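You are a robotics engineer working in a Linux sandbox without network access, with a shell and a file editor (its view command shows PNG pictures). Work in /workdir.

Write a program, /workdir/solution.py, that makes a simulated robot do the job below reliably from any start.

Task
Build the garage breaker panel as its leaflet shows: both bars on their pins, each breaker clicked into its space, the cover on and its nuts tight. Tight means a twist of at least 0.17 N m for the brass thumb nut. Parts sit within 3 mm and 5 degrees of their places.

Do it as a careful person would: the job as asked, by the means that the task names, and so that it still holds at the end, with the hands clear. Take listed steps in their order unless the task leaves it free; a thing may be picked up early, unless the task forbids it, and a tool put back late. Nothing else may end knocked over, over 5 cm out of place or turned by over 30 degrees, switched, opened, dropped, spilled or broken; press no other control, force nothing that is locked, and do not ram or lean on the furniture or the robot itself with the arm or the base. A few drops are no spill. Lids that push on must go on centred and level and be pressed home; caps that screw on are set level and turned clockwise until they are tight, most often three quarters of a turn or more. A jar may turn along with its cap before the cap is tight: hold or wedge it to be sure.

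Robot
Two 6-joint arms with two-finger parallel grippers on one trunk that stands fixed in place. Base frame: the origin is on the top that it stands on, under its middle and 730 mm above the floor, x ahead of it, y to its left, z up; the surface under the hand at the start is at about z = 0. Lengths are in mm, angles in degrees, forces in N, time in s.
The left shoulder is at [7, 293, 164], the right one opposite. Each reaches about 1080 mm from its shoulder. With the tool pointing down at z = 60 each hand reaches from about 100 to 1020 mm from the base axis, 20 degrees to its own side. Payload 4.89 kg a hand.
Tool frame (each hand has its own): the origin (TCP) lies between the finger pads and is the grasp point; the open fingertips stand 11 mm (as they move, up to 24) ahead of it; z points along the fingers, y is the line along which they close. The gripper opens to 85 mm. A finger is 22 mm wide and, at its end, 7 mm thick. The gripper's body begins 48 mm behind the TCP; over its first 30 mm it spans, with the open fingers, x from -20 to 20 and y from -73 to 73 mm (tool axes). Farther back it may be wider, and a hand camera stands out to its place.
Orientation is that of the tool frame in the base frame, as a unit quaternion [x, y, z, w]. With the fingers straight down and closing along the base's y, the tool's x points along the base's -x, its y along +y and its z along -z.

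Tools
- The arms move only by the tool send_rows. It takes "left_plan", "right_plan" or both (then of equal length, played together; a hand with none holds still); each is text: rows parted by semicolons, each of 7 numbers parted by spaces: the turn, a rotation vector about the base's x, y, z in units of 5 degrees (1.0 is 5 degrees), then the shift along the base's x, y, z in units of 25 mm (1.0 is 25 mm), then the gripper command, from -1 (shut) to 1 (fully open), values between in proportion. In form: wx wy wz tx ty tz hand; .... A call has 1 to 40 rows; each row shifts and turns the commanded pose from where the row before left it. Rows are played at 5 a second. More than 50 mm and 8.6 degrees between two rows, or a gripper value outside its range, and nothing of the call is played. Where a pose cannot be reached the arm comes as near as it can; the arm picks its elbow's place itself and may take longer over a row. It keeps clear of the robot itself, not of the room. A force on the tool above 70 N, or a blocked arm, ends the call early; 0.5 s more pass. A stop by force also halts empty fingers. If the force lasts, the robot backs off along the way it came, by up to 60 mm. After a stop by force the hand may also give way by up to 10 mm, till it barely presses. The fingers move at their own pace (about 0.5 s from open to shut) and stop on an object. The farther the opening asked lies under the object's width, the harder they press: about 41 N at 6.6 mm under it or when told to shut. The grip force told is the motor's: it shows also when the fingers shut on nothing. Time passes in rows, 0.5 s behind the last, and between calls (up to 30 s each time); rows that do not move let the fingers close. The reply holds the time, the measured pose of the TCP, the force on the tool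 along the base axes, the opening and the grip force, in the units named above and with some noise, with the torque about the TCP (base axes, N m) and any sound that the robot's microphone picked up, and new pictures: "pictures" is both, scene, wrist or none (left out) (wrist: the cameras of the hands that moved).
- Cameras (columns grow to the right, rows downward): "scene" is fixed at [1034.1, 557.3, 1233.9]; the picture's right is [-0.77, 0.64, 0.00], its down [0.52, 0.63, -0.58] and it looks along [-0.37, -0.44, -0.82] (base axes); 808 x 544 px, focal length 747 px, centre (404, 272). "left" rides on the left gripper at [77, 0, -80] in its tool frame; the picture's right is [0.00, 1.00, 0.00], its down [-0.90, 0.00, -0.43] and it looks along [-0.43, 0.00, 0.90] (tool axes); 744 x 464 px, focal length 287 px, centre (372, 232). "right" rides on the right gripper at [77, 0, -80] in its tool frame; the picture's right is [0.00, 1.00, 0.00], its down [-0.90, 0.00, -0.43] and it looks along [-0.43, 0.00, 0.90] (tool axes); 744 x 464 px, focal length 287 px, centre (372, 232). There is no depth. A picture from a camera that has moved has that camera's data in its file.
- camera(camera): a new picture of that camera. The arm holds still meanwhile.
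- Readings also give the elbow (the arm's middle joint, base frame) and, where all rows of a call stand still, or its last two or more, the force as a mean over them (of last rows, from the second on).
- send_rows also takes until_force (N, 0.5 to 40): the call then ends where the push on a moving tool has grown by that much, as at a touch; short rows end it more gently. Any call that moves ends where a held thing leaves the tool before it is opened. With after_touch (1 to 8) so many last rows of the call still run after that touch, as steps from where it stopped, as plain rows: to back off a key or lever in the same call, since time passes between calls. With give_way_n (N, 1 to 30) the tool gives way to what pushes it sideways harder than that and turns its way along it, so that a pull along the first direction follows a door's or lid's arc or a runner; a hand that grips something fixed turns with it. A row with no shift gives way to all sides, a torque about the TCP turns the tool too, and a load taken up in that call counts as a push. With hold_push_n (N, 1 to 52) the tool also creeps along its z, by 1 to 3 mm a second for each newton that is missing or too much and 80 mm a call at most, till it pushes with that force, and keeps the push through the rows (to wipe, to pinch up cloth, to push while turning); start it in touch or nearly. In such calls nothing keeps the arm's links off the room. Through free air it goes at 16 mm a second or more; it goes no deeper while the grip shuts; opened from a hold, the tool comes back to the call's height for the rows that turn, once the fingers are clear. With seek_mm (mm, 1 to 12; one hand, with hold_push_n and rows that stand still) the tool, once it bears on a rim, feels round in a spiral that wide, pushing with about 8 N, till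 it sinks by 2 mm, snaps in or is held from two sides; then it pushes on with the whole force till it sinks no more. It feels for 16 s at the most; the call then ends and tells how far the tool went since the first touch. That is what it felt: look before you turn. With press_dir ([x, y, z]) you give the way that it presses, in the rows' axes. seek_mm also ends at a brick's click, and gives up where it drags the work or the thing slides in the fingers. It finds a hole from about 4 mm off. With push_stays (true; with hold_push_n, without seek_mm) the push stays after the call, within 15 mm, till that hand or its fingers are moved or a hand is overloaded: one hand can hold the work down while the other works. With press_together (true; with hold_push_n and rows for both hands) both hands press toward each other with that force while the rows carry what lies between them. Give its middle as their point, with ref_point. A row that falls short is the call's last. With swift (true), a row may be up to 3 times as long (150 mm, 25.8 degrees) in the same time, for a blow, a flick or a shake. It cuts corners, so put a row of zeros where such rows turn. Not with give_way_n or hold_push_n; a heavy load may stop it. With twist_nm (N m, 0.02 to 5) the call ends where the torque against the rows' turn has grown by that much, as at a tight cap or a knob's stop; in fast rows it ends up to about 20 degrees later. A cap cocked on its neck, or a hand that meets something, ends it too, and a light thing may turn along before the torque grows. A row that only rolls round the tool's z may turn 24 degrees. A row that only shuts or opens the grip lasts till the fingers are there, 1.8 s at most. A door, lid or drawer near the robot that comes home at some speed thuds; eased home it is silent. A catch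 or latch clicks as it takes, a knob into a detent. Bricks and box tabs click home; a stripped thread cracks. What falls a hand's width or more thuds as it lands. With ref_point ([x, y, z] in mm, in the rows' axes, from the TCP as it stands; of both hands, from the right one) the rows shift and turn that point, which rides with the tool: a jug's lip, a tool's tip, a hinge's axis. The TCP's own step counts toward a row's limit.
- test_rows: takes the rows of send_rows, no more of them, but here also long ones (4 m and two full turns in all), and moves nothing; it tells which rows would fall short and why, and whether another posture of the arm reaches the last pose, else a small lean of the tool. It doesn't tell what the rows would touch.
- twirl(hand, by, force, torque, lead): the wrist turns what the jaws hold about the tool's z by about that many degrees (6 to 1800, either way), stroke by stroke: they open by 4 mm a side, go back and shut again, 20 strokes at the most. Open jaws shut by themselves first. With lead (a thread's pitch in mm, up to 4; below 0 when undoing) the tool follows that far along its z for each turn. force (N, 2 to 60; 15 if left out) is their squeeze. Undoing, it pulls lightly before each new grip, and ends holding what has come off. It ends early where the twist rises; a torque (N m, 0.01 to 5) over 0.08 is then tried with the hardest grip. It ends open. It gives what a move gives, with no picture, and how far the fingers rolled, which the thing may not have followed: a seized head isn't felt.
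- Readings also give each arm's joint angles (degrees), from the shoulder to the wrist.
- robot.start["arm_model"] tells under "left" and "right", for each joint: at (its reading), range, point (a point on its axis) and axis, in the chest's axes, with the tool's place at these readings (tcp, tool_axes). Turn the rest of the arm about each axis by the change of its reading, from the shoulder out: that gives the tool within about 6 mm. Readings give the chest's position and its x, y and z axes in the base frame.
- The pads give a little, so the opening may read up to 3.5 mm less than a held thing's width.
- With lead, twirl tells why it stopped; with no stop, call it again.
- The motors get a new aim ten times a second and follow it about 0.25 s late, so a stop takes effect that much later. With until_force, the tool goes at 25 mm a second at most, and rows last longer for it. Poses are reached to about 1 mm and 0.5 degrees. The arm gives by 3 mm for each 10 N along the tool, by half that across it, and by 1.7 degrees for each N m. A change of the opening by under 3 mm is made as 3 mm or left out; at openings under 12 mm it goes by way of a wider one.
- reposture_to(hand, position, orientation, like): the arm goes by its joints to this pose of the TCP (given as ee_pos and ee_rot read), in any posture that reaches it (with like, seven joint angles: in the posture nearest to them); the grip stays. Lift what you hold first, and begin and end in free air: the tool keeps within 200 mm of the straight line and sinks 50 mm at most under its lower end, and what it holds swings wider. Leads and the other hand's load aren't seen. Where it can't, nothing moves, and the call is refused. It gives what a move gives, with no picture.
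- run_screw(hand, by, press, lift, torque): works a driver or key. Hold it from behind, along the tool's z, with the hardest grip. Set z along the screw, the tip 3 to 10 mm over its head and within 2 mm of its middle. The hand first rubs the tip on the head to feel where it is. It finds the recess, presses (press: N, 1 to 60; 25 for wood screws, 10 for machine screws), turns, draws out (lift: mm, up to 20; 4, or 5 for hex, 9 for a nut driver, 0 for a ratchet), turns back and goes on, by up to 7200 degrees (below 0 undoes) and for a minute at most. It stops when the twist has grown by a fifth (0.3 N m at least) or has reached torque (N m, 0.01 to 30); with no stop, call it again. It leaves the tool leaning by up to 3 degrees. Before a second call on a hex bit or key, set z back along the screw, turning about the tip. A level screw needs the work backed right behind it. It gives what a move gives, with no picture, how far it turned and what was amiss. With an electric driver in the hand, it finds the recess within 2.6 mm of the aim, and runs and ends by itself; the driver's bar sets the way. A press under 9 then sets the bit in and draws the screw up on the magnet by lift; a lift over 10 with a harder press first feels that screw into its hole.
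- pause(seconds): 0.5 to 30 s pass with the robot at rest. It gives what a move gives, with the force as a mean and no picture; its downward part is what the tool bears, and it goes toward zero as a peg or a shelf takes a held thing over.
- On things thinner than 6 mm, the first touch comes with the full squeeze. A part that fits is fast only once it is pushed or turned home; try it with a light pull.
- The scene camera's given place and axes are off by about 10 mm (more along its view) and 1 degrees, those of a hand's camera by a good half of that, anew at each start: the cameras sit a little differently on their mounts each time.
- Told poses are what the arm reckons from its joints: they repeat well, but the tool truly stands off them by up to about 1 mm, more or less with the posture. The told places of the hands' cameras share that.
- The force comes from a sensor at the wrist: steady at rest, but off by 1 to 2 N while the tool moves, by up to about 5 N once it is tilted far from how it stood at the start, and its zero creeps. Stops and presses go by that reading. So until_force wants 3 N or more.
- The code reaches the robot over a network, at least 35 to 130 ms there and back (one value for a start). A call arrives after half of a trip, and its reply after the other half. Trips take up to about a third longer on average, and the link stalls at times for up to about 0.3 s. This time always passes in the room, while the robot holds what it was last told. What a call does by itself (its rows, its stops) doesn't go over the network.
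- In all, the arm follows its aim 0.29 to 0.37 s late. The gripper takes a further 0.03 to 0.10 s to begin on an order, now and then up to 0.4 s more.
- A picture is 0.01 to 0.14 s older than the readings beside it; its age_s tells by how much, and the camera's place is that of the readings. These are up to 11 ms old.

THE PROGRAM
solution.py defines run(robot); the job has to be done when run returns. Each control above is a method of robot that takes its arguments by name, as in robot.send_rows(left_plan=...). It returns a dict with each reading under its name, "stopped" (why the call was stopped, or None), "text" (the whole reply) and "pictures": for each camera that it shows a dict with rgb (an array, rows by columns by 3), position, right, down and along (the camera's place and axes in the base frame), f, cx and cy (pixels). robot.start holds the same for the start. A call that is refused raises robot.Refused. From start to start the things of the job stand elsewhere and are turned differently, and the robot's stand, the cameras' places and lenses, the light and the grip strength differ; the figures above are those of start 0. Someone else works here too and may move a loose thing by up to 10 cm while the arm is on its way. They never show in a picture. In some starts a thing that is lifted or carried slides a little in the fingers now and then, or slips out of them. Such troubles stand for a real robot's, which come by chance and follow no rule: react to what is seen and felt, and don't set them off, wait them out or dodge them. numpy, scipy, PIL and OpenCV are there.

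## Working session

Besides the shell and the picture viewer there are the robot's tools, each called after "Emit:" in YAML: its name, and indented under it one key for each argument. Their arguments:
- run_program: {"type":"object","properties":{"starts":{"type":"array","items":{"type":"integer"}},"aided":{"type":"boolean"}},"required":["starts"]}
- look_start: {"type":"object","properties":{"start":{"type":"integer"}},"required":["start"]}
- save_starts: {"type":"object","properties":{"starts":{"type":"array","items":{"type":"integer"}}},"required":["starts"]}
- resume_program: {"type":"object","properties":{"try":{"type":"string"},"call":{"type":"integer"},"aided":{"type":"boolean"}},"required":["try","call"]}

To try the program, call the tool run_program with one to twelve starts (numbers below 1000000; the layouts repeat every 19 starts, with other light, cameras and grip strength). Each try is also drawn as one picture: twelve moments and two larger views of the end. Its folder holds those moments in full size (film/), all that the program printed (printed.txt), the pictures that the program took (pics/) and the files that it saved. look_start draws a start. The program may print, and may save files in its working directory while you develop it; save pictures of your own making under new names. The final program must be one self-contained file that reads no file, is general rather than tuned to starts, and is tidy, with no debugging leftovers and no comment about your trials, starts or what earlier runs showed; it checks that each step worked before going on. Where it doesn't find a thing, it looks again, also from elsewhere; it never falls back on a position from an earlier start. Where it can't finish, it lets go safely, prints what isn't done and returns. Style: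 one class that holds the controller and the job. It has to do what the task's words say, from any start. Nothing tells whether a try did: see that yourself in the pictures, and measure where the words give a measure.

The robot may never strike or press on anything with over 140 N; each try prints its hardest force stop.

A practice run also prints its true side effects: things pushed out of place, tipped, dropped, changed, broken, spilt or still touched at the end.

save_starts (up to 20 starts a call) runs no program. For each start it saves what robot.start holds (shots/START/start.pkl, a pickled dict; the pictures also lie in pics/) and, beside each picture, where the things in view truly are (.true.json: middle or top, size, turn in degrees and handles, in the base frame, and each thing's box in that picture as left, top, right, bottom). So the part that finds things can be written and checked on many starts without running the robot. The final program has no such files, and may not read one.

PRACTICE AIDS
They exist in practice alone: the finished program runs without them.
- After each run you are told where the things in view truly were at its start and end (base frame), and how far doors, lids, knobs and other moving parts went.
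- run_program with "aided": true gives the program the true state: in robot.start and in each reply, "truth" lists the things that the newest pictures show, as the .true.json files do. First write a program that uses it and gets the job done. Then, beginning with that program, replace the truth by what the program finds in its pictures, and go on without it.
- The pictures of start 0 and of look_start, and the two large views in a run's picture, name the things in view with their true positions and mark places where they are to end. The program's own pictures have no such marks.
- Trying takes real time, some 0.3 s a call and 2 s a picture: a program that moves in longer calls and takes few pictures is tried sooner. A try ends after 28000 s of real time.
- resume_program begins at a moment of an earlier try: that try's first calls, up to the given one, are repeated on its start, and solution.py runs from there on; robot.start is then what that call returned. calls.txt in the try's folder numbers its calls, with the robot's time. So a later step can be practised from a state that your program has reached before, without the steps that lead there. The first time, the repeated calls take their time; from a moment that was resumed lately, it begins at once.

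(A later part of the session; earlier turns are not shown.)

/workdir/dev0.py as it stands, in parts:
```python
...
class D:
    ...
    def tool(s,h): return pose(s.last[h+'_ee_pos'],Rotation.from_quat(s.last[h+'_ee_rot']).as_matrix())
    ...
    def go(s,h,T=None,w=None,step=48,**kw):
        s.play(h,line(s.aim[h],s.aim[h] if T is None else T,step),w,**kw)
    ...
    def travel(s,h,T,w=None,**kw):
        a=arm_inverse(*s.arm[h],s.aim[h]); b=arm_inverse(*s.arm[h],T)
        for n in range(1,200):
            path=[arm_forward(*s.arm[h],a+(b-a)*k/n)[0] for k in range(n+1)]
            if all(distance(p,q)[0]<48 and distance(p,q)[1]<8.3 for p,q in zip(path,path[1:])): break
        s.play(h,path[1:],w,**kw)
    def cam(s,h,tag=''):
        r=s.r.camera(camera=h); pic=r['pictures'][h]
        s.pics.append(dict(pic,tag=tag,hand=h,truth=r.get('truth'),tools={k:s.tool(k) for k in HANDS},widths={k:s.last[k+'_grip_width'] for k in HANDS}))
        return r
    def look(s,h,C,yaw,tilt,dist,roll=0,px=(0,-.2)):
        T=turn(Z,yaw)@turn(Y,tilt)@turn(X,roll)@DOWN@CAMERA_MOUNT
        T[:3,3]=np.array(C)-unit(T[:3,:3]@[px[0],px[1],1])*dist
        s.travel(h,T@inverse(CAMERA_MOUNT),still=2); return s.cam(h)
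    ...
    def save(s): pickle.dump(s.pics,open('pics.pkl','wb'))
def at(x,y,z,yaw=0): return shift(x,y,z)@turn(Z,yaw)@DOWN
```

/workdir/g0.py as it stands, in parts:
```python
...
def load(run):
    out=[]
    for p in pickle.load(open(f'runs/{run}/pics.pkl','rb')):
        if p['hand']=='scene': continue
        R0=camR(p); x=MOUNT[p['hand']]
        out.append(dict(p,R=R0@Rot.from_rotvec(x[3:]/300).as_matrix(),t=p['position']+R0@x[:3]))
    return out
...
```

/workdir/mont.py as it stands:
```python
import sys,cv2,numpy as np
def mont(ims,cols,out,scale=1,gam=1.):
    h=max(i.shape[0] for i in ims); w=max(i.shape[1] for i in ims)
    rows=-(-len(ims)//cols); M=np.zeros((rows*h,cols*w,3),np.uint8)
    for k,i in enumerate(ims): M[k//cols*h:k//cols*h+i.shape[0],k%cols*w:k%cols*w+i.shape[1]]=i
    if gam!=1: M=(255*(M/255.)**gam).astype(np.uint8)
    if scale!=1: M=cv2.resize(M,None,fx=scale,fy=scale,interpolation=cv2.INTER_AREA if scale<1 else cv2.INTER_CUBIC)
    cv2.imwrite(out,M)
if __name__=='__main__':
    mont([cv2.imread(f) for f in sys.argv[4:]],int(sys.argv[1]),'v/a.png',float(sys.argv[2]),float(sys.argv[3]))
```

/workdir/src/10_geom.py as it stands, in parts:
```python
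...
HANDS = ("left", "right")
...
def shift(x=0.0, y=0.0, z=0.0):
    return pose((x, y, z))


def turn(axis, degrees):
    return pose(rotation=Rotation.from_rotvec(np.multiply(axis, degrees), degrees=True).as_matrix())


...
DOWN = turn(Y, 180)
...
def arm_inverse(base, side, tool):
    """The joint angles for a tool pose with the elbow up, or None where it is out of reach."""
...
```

```bash
cd /workdir
python - <<'E'
import pickle
for run in ('007_start0','008_start0'):
  for i,p in enumerate(pickle.load(open(f'runs/{run}/pics.pkl','rb'))):
    print(run,i,p['hand'],p['tag'],[(t['name'][:5],t['centre'],t['yaw']) for t in p['truth'] or [] if 'double' in t['name']])
E
python mont.py 3 .87 .8 $(ls runs/008_start0/pics/*_left.png runs/008_start0/pics/*_right.png | sort | sed -n '4,18p')
```

```text
007_start0 0 right  [('white', [520.0, -359.0, 31.0], -113.0), ('green', [535.0, -255.0, 31.0], 83.0)]
007_start0 1 right  [('white', [520.0, -359.0, 31.0], -113.0), ('green', [535.0, -255.0, 31.0], 83.0)]
007_start0 2 right bar [('white', [520.0, -359.0, 31.0], -111.0), ('green', [535.0, -255.0, 31.0], 79.0)]
007_start0 3 right bar [('white', [520.0, -359.0, 31.0], -111.0), ('green', [535.0, -255.0, 31.0], 79.0)]
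007_start0 4 right  [('white', [520.0, -359.0, 31.0], -110.0), ('green', [535.0, -255.0, 31.0], 78.0)]
007_start0 5 right bar [('white', [520.0, -359.0, 31.0], -114.0), ('green', [535.0, -255.0, 31.0], 86.0)]
007_start0 6 right bar [('white', [520.0, -359.0, 31.0], -114.0), ('green', [535.0, -255.0, 31.0], 86.0)]
007_start0 7 right  [('white', [520.0, -359.0, 31.0], -110.0), ('green', [535.0, -255.0, 31.0], 78.0)]
007_start0 8 right held [('white', [520.0, -359.0, 31.0], -112.0), ('green', [535.0, -255.0, 31.0], 81.0)]
007_start0 9 left pre [('white', [520.0, -359.0, 31.0], -112.0), ('green', [535.0, -255.0, 31.0], 81.0)]
007_start0 10 left in [('white', [520.0, -359.0, 31.0], -112.0), ('green', [535.0, -255.0, 31.0], 81.0)]
007_start0 11 scene  [('white', [520.0, -359.0, 31.0], -112.0), ('green', [535.0, -255.0, 31.0], 81.0)]
007_start0 12 left over [('white', [520.0, -359.0, 31.0], -112.0), ('green', [535.0, -255.0, 31.0], 81.0)]
007_start0 13 left over [('white', [520.0, -359.0, 31.0], -112.0), ('green', [535.0, -255.0, 31.0], 81.0)]
007_start0 14 left  [('white', [521.0, -359.0, 31.0], -114.0), ('green', [535.0, -255.0, 31.0], 83.0)]
007_start0 15 left  [('white', [521.0, -359.0, 31.0], -114.0), ('green', [535.0, -255.0, 31.0], 83.0)]
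007_start0 16 left  [('white', [521.0, -359.0, 31.0], -114.0), ('green', [535.0, -255.0, 31.0], 83.0)]
008_start0 0 right  [('white', [521.0, -359.0, 31.0], -114.0), ('green', [535.0, -255.0, 31.0], 83.0)]
008_start0 1 right over [('white', [521.0, -359.0, 31.0], -117.0), ('green', [535.0, -255.0, 31.0], 87.0)]
008_start0 2 right  [('white', [521.0, -359.0, 31.0], -119.0), ('green', [535.0, -255.0, 31.0], 91.0)]
008_start0 3 left tab [('white', [521.0, -359.0, 31.0], -119.0), ('green', [535.0, -255.0, 31.0], 91.0)]
008_start0 4 left tab [('white', [521.0, -359.0, 31.0], -123.0), ('green', [535.0, -255.0, 31.0], 96.0)]
008_start0 5 left  [('white', [521.0, -359.0, 31.0], -117.0), ('green', [535.0, -255.0, 31.0], 91.0)]
008_start0 6 left  [('white', [521.0, -359.0, 31.0], -117.0), ('green', [535.0, -255.0, 31.0], 91.0)]
008_start0 7 left  [('white', [521.0, -359.0, 31.0], -117.0), ('green', [535.0, -255.0, 31.0], 91.0)]
008_start0 8 left  [('white', [521.0, -359.0, 31.0], -117.0), ('green', [535.0, -255.0, 31.0], 91.0)]
008_start0 9 scene  [('white', [521.0, -359.0, 31.0], -117.0), ('green', [535.0, -255.0, 31.0], 91.0)]
008_start0 10 left  [('white', [521.0, -359.0, 31.0], -117.0), ('green', [535.0, -255.0, 31.0], 91.0)]
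008_start0 11 left  [('white', [521.0, -359.0, 31.0], -117.0), ('green', [535.0, -255.0, 31.0], 92.0)]
008_start0 12 left  [('white', [521.0, -359.0, 31.0], -121.0), ('green', [535.0, -255.0, 31.0], 101.0)]
008_start0 13 left  [('white', [521.0, -359.0, 31.0], -121.0), ('green', [535.0, -255.0, 31.0], 101.0)]
008_start0 14 left nut [('white', [521.0, -359.0, 31.0], -122.0), ('green', [535.0, -255.0, 31.0], 102.0)]
008_start0 15 left nut [('white', [521.0, -359.0, 31.0], -122.0), ('green', [535.0, -255.0, 31.0], 102.0)]
008_start0 16 left  [('white', [521.0, -359.0, 31.0], -122.0), ('green', [535.0, -255.0, 31.0], 103.0)]
008_start0 17 left  [('white', [521.0, -359.0, 31.0], -122.0), ('green', [535.0, -255.0, 31.0], 103.0)]
008_start0 18 left  [('white', [521.0, -359.0, 31.0], -122.0), ('green', [535.0, -255.0, 31.0], 103.0)]
008_start0 19 left  [('white', [521.0, -359.0, 31.0], -122.0), ('green', [535.0, -255.0, 31.0], 103.0)]
008_start0 20 left  [('white', [521.0, -359.0, 31.0], -122.0), ('green', [535.0, -255.0, 31.0], 103.0)]
008_start0 21 left  [('white', [521.0, -359.0, 31.0], -122.0), ('green', [535.0, -255.0, 31.0], 103.0)]
008_start0 22 left nut [('white', [521.0, -359.0, 31.0], -122.0), ('green', [535.0, -255.0, 31.0], 103.0)]
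008_start0 23 left nut [('white', [521.0, -359.0, 31.0], -122.0), ('green', [535.0, -255.0, 31.0], 103.0)]
008_start0 24 left  [('white', [521.0, -359.0, 31.0], -124.0), ('green', [535.0, -255.0, 31.0], 106.0)]
008_start0 25 left  [('white', [521.0, -359.0, 31.0], -123.0), ('green', [535.0, -255.0, 31.0], 104.0)]
```

View /workdir/v/a.png

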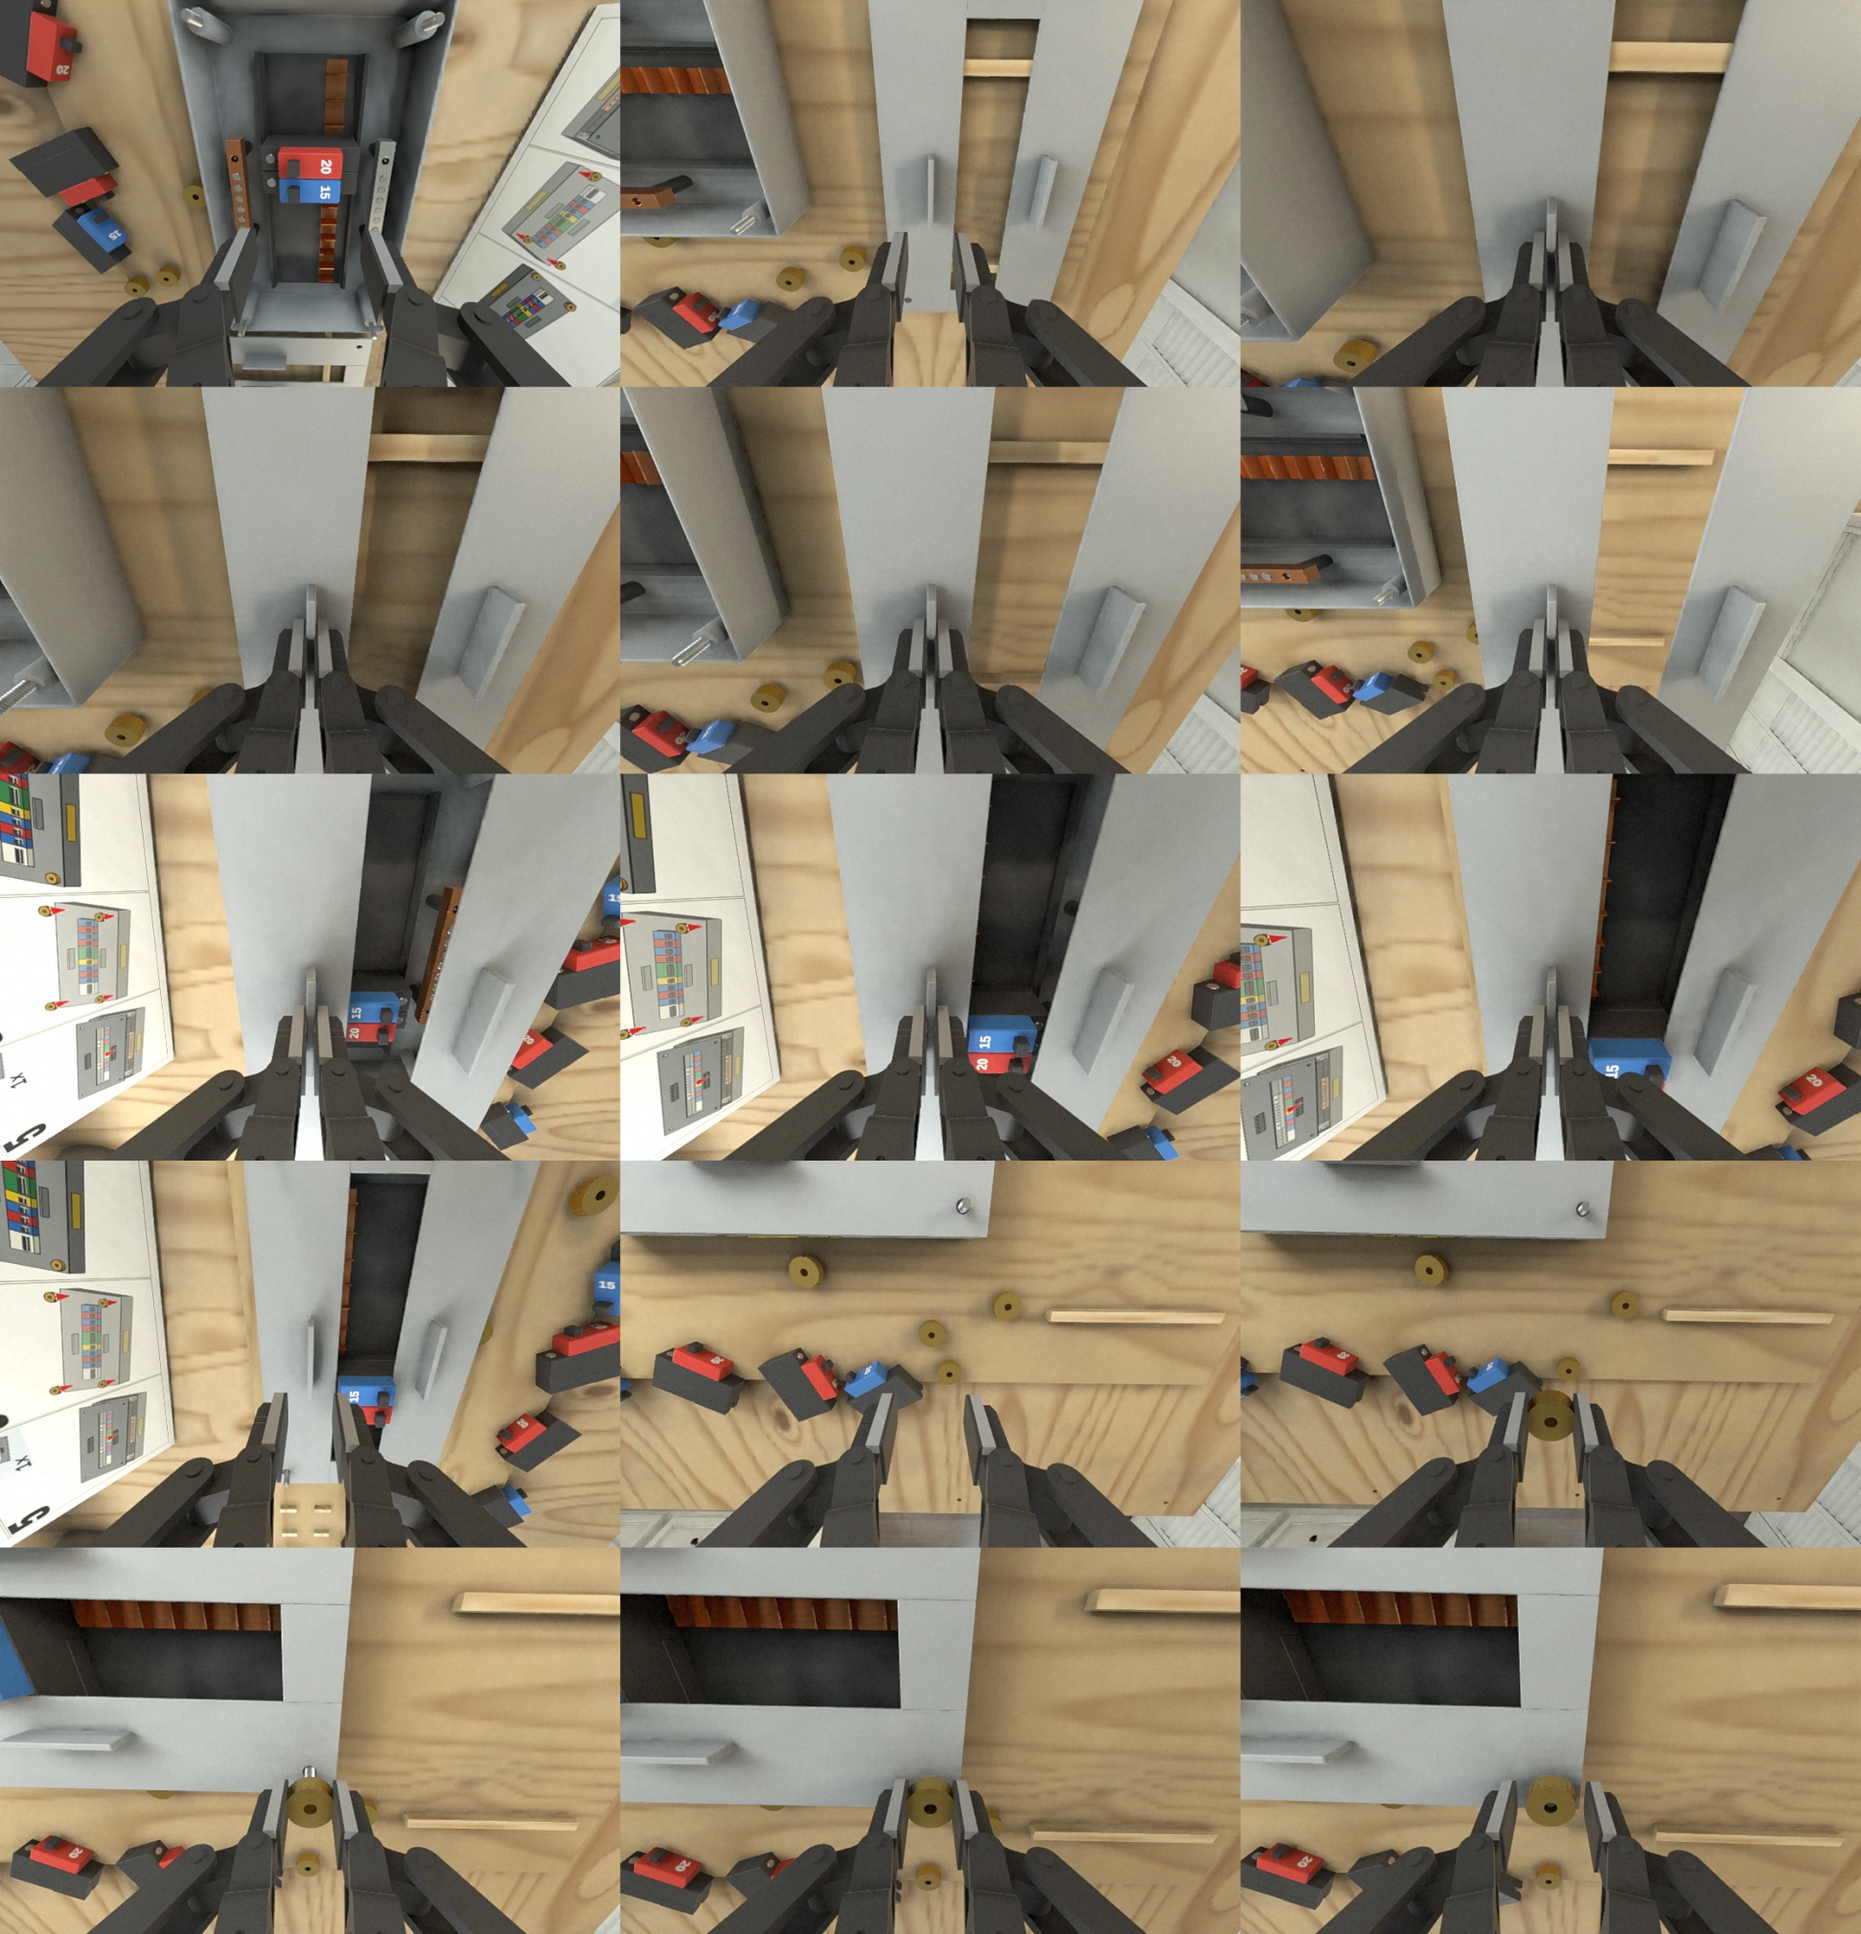

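```bash
cd /workdir && python - <<'E'
import json,glob
for s in range(19):
    T={}
    for f in glob.glob(f'shots/{s}/pics/*.true.json'):
        for t in json.load(open(f))['things']: T[(t['name'],tuple(t['centre']))]=t
    p=[t for t in T.values() if 'garage' in t['name']][0]
    print(s,'panel',p['centre'][:2],p['yaw'],[(t['centre'],t['tilt'],t['foot_top_z']) for t in T.values() if 'nut' in t['name']])
E
```

```text
0 panel [475.0, 10.0] 90.0 [([644.0, 124.0, 19.0], 0, [12.0, 26.0]), ([588.0, 14.0, 19.0], 0, [12.0, 26.0])]
1 panel [526.0, -31.0] 91.0 [([769.0, 5.0, 7.0], 0, [0.0, 14.0]), ([770.0, -141.0, 9.0], 31, [-5.0, 24.0])]
2 panel [538.0, 21.0] 93.0 [([759.0, 93.0, 19.0], 0, [12.0, 26.0]), ([756.0, 5.0, 19.0], 0, [12.0, 26.0])]
3 panel [482.0, 26.0] 89.0 [([634.0, -180.0, 19.0], 0, [12.0, 26.0]), ([711.0, 35.0, 19.0], 0, [12.0, 26.0])]
4 panel [469.0, -43.0] 89.0 [([655.0, -121.0, 19.0], 0, [12.0, 26.0]), ([599.0, 24.0, 19.0], 0, [12.0, 26.0])]
5 panel [572.0, 25.0] 91.0 [([811.0, 90.0, 9.0], 36, [-6.0, 25.0]), ([762.0, 73.0, 19.0], 0, [12.0, 26.0])]
6 panel [436.0, -29.0] -92.0 [([314.0, -24.0, 19.0], 0, [12.0, 26.0]), ([169.0, -94.0, 7.0], 180, [0.0, 14.0])]
7 panel [475.0, 10.0] 90.0 [([714.0, -264.0, 9.0], 35, [-5.0, 24.0]), ([646.0, 127.0, 19.0], 0, [12.0, 26.0])]
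8 panel [461.0, 35.0] 89.0 [([615.0, -102.0, 19.0], 0, [12.0, 26.0]), ([673.0, 99.0, 19.0], 0, [12.0, 26.0])]
9 panel [543.0, 55.0] -95.0 [([800.0, 120.0, 19.0], 0, [12.0, 26.0]), ([735.0, 139.0, 19.0], 0, [12.0, 26.0])]
10 panel [566.0, 8.0] -97.0 [([736.0, 62.0, 19.0], 0, [12.0, 26.0]), ([559.0, -190.0, 19.0], 0, [12.0, 26.0])]
11 panel [468.0, 23.0] 88.0 [([708.0, -110.0, 12.0], 90, [-5.0, 28.0]), ([582.0, 55.0, 19.0], 0, [12.0, 26.0])]
12 panel [475.0, 10.0] 90.0 [([676.0, 10.0, 19.0], 0, [12.0, 26.0]), ([714.0, 124.0, 9.0], 37, [-6.0, 25.0])]
13 panel [475.0, 10.0] 90.0 [([617.0, -42.0, 19.0], 0, [12.0, 26.0]), ([635.0, 114.0, 19.0], 0, [12.0, 26.0])]
14 panel [467.0, 14.0] 89.0 [([710.0, -120.0, 7.0], 0, [0.0, 14.0]), ([612.0, 46.0, 19.0], 0, [12.0, 26.0])]
15 panel [464.0, 37.0] 91.0 [([584.0, -102.0, 19.0], 0, [12.0, 26.0]), ([593.0, 86.0, 19.0], 0, [12.0, 26.0])]
16 panel [425.0, 33.0] 89.0 [([549.0, -32.0, 19.0], 0, [12.0, 26.0]), ([639.0, 145.0, 19.0], 0, [12.0, 26.0])]
17 panel [520.0, 3.0] 90.0 [([644.0, -11.0, 19.0], 0, [12.0, 26.0]), ([717.0, 141.0, 19.0], 0, [12.0, 26.0])]
18 panel [484.0, 50.0] 87.0 [([396.0, -160.0, 19.0], 0, [12.0, 26.0]), ([742.0, 7.0, 7.0], 180, [0.0, 14.0])]
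```

```bash
cd /workdir && python - <<'E'
import pickle,numpy as np
for s in range(19):
    d=pickle.load(open(f'shots/{s}/start.pkl','rb'))
    print(s,d['left_ee_pos'],d['left_ee_rot'],d['right_ee_pos'],d['right_ee_rot'],{k:round(v['f']) for k,v in d['pictures'].items()})
E
python mont.py 4 .6 1 $(for s in 1 3 5 6 7 9 10 11 13 15 16 18; do ls shots/$s/pics/*scene.png; done)
```

```text
0 [556.8, 68.3, 348.3] [0.0, 1.0, 0.0, 0.001] [596.9, -491.2, 349.9] [0.0, 1.0, 0.0, 0.0] {'scene': 747, 'right': 287, 'left': 287}
1 [557.2, 64.1, 281.7] [0.001, 1.0, 0.0, 0.0] [615.0, -460.2, 272.7] [0.0, 1.0, 0.0, 0.0] {'scene': 584, 'right': 287, 'left': 287}
2 [542.1, 144.4, 365.2] [0.0, 1.0, 0.0, 0.0] [639.5, -363.6, 301.5] [-0.001, 1.0, -0.001, 0.0] {'scene': 653, 'right': 287, 'left': 287}
3 [551.5, 101.6, 276.9] [0.0, 1.0, 0.0, 0.0] [555.2, -423.6, 305.7] [-0.001, 1.0, 0.0, 0.0] {'scene': 692, 'right': 287, 'left': 287}
4 [602.4, -1.3, 287.6] [0.0, 1.0, 0.0, 0.0] [392.6, -400.6, 302.0] [0.0, 1.0, 0.0, 0.0] {'scene': 747, 'right': 287, 'left': 287}
5 [550.1, 110.0, 329.6] [0.0, 1.0, 0.0, 0.0] [488.4, -276.0, 334.3] [0.0, 1.0, 0.001, 0.001] {'scene': 747, 'right': 287, 'left': 287}
6 [491.1, 600.3, 326.2] [0.0, 1.0, 0.0, 0.0] [474.9, 1.0, 341.0] [0.0, 1.0, 0.0, 0.0] {'scene': 717, 'right': 287, 'left': 287}
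7 [557.5, 65.6, 313.4] [0.0, 1.0, 0.0, 0.0] [639.1, -384.4, 259.1] [0.0, 1.0, -0.001, 0.0] {'scene': 747, 'right': 287, 'left': 287}
8 [557.8, 62.9, 355.8] [0.0, 1.0, 0.0, 0.0] [527.6, -502.2, 352.7] [0.001, 1.0, 0.0, 0.001] {'scene': 747, 'right': 287, 'left': 287}
9 [543.6, 139.7, 287.2] [0.0, 1.0, 0.0, 0.0] [477.2, -405.1, 302.1] [0.0, 1.0, -0.001, 0.001] {'scene': 747, 'right': 287, 'left': 287}
10 [559.5, 44.6, 273.4] [0.0, 1.0, 0.0, 0.0] [482.8, -284.9, 319.5] [0.0, 1.0, 0.001, 0.0] {'scene': 747, 'right': 287, 'left': 287}
11 [552.8, 96.3, 322.1] [0.0, 1.0, -0.001, 0.0] [568.5, -509.6, 359.3] [0.0, 1.0, 0.0, 0.0] {'scene': 747, 'right': 287, 'left': 287}
12 [652.2, 69.2, 271.1] [0.0, 1.0, 0.0, 0.0] [522.3, -511.2, 335.1] [0.0, 1.0, 0.0, 0.0] {'scene': 523, 'right': 287, 'left': 287}
13 [474.3, 17.9, 271.0] [-0.001, 1.0, -0.001, 0.0] [482.7, -435.7, 344.1] [0.0, 1.0, 0.0, 0.0] {'scene': 747, 'right': 287, 'left': 287}
14 [552.7, 97.5, 260.3] [0.0, 1.0, 0.0, 0.0] [416.4, -375.8, 344.1] [0.0, 1.0, 0.0, 0.0] {'scene': 630, 'right': 287, 'left': 287}
15 [537.5, 160.0, 299.0] [0.0, 1.0, 0.0, 0.0] [636.1, -453.7, 287.3] [0.001, 1.0, 0.001, 0.001] {'scene': 747, 'right': 287, 'left': 287}
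16 [555.4, 84.3, 348.5] [0.001, 1.0, 0.0, 0.001] [653.6, -281.8, 271.5] [0.001, 1.0, 0.0, -0.001] {'scene': 650, 'right': 287, 'left': 287}
17 [631.6, 52.9, 269.2] [0.0, 1.0, -0.001, 0.0] [653.5, -282.1, 271.6] [0.0, 1.0, 0.0, 0.0] {'scene': 744, 'right': 287, 'left': 287}
18 [551.6, 101.4, 332.7] [0.001, 1.0, 0.0, -0.001] [586.9, -451.5, 320.0] [0.001, 1.0, 0.0, 0.0] {'scene': 625, 'right': 287, 'left': 287}
```

View /workdir/v/a.png

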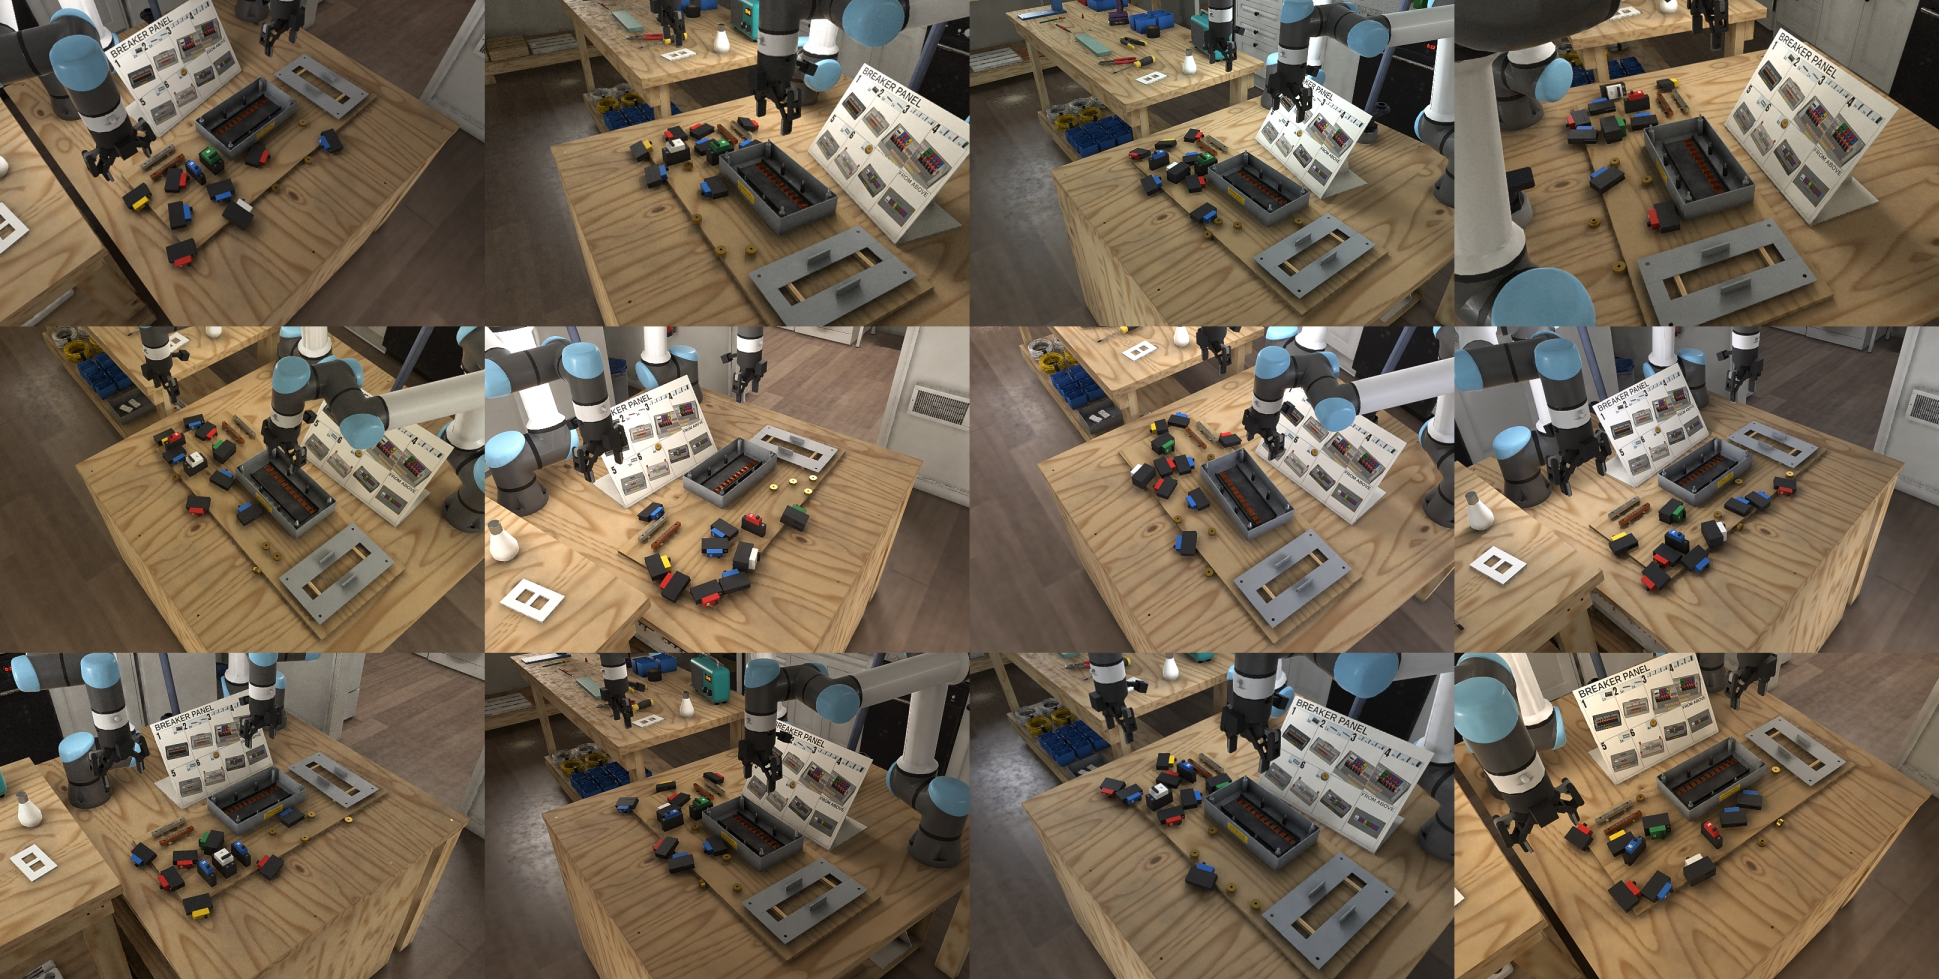

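```bash
cd /workdir && cat > /tmp/main.py <<'E'
def run(robot):
    b=D(robot)
    try:
        for h in HANDS:
            b.pics.append(dict(robot.start['pictures'][h],tag='survey',hand=h,truth=robot.start['truth'],tools={k:b.tool(k) for k in HANDS},widths={k:85. for k in HANDS}))
        park={h:at(480,s*430,380) for h,s in (('left',1),('right',-1))}
        for h in sorted(HANDS,key=lambda h:-abs(b.aim[h][1,3])):
            T=b.aim[h].copy(); T[2,3]=380; b.go(h,T); b.travel(h,park[h])
        for h,s in (('left',1),('right',-1)):
            for x,y,yaw,tilt in ((430,300,0,10),(690,290,0,40),(560,330,-80,0),(660,30,0,30),(540,40,80,5),(380,60,0,5)):
                b.travel(h,shift(x,s*y,310)@turn(Z,s*yaw)@turn(Y,tilt)@DOWN,still=2); b.cam(h,'survey')
            b.travel(h,park[h])
        T={(t['name'],tuple(t['centre'])):t for p in b.pics for t in p['truth']}.values()
        for t in T:
            if 'nut' in t['name'] or 'white' in t['name']:
                c=t['centre']; h='left' if c[1]>0 else 'right'
                if c[0]<300: views=((70*(1 if h=='left' else -1),15,230),)
                else: views=((0,10,190),) if 'nut' in t['name'] else ((-40,10,240),(50,10,240))
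                for yaw,tilt,dist in views:
                    try: b.look(h,c,yaw,tilt,dist); b.pics[-1]['tag']=t['name']
                    except TypeError: print('no ik')
                b.travel(h,park[h])
    finally: b.save()
E
cat src/10_geom.py dev0.py /tmp/main.py > solution.py
python - <<'E'
exec(open('/workdir/solution.py').read())
for h,s,arm in (('left',1,(np.array([60,420,164.]),-1)),('right',-1,(np.array([60,-420,164.]),1))):
    for x,y,yaw,tilt in ((430,300,0,10),(690,290,0,40),(560,330,-80,0),(660,30,0,30),(540,40,80,5),(380,60,0,5)):
        print(arm_inverse(*arm,shift(x,s*y,310)@turn(Z,s*yaw)@turn(Y,tilt)@DOWN))
    print(arm_inverse(*arm,at(480,s*430,380)))
E
```

```text
[ -1.96 -11.19 103.42  82.23  90.34  -1.93]
[-0.29 54.31 13.56 27.87 90.19 -0.22]
[ -5.09  -0.03  95.44  95.42  90.   -85.09]
None
[ 23.75  13.12  81.11  95.42  85.14 103.8 ]
[30.87 -1.76 96.19 90.13 87.44 30.77]
[-19.96 -12.43  96.14  83.71  90.   -19.96]
[ -1.96 -11.19 103.42  82.23  90.34  -1.93]
[-0.29 54.31 13.56 27.87 90.19 -0.22]
[ -5.09  -0.03  95.44  95.42  90.   -85.09]
None
[ 23.75  13.12  81.11  95.42  85.14 103.8 ]
[30.87 -1.76 96.19 90.13 87.44 30.77]
[-19.96 -12.43  96.14  83.71  90.   -19.96]
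```

```bash
cd /workdir && sed -i 's/(690,290,0,40)/(650,290,0,32)/; s/(660,30,0,30)/(600,30,0,22)/' /tmp/main.py && cat src/10_geom.py dev0.py /tmp/main.py > solution.py && python - <<'E'
exec(open('/workdir/solution.py').read())
arm=(np.array([60,420,164.]),-1)
for x,y,yaw,tilt in ((650,290,0,32),(600,30,0,22)): print(arm_inverse(*arm,shift(x,y,310)@turn(Z,yaw)@turn(Y,tilt)@DOWN))
E
```

```text
[-0.32 35.18 46.49 49.66 90.17 -0.27]
[21.32 35.77 45.31 60.45 82.17 19.89]
```

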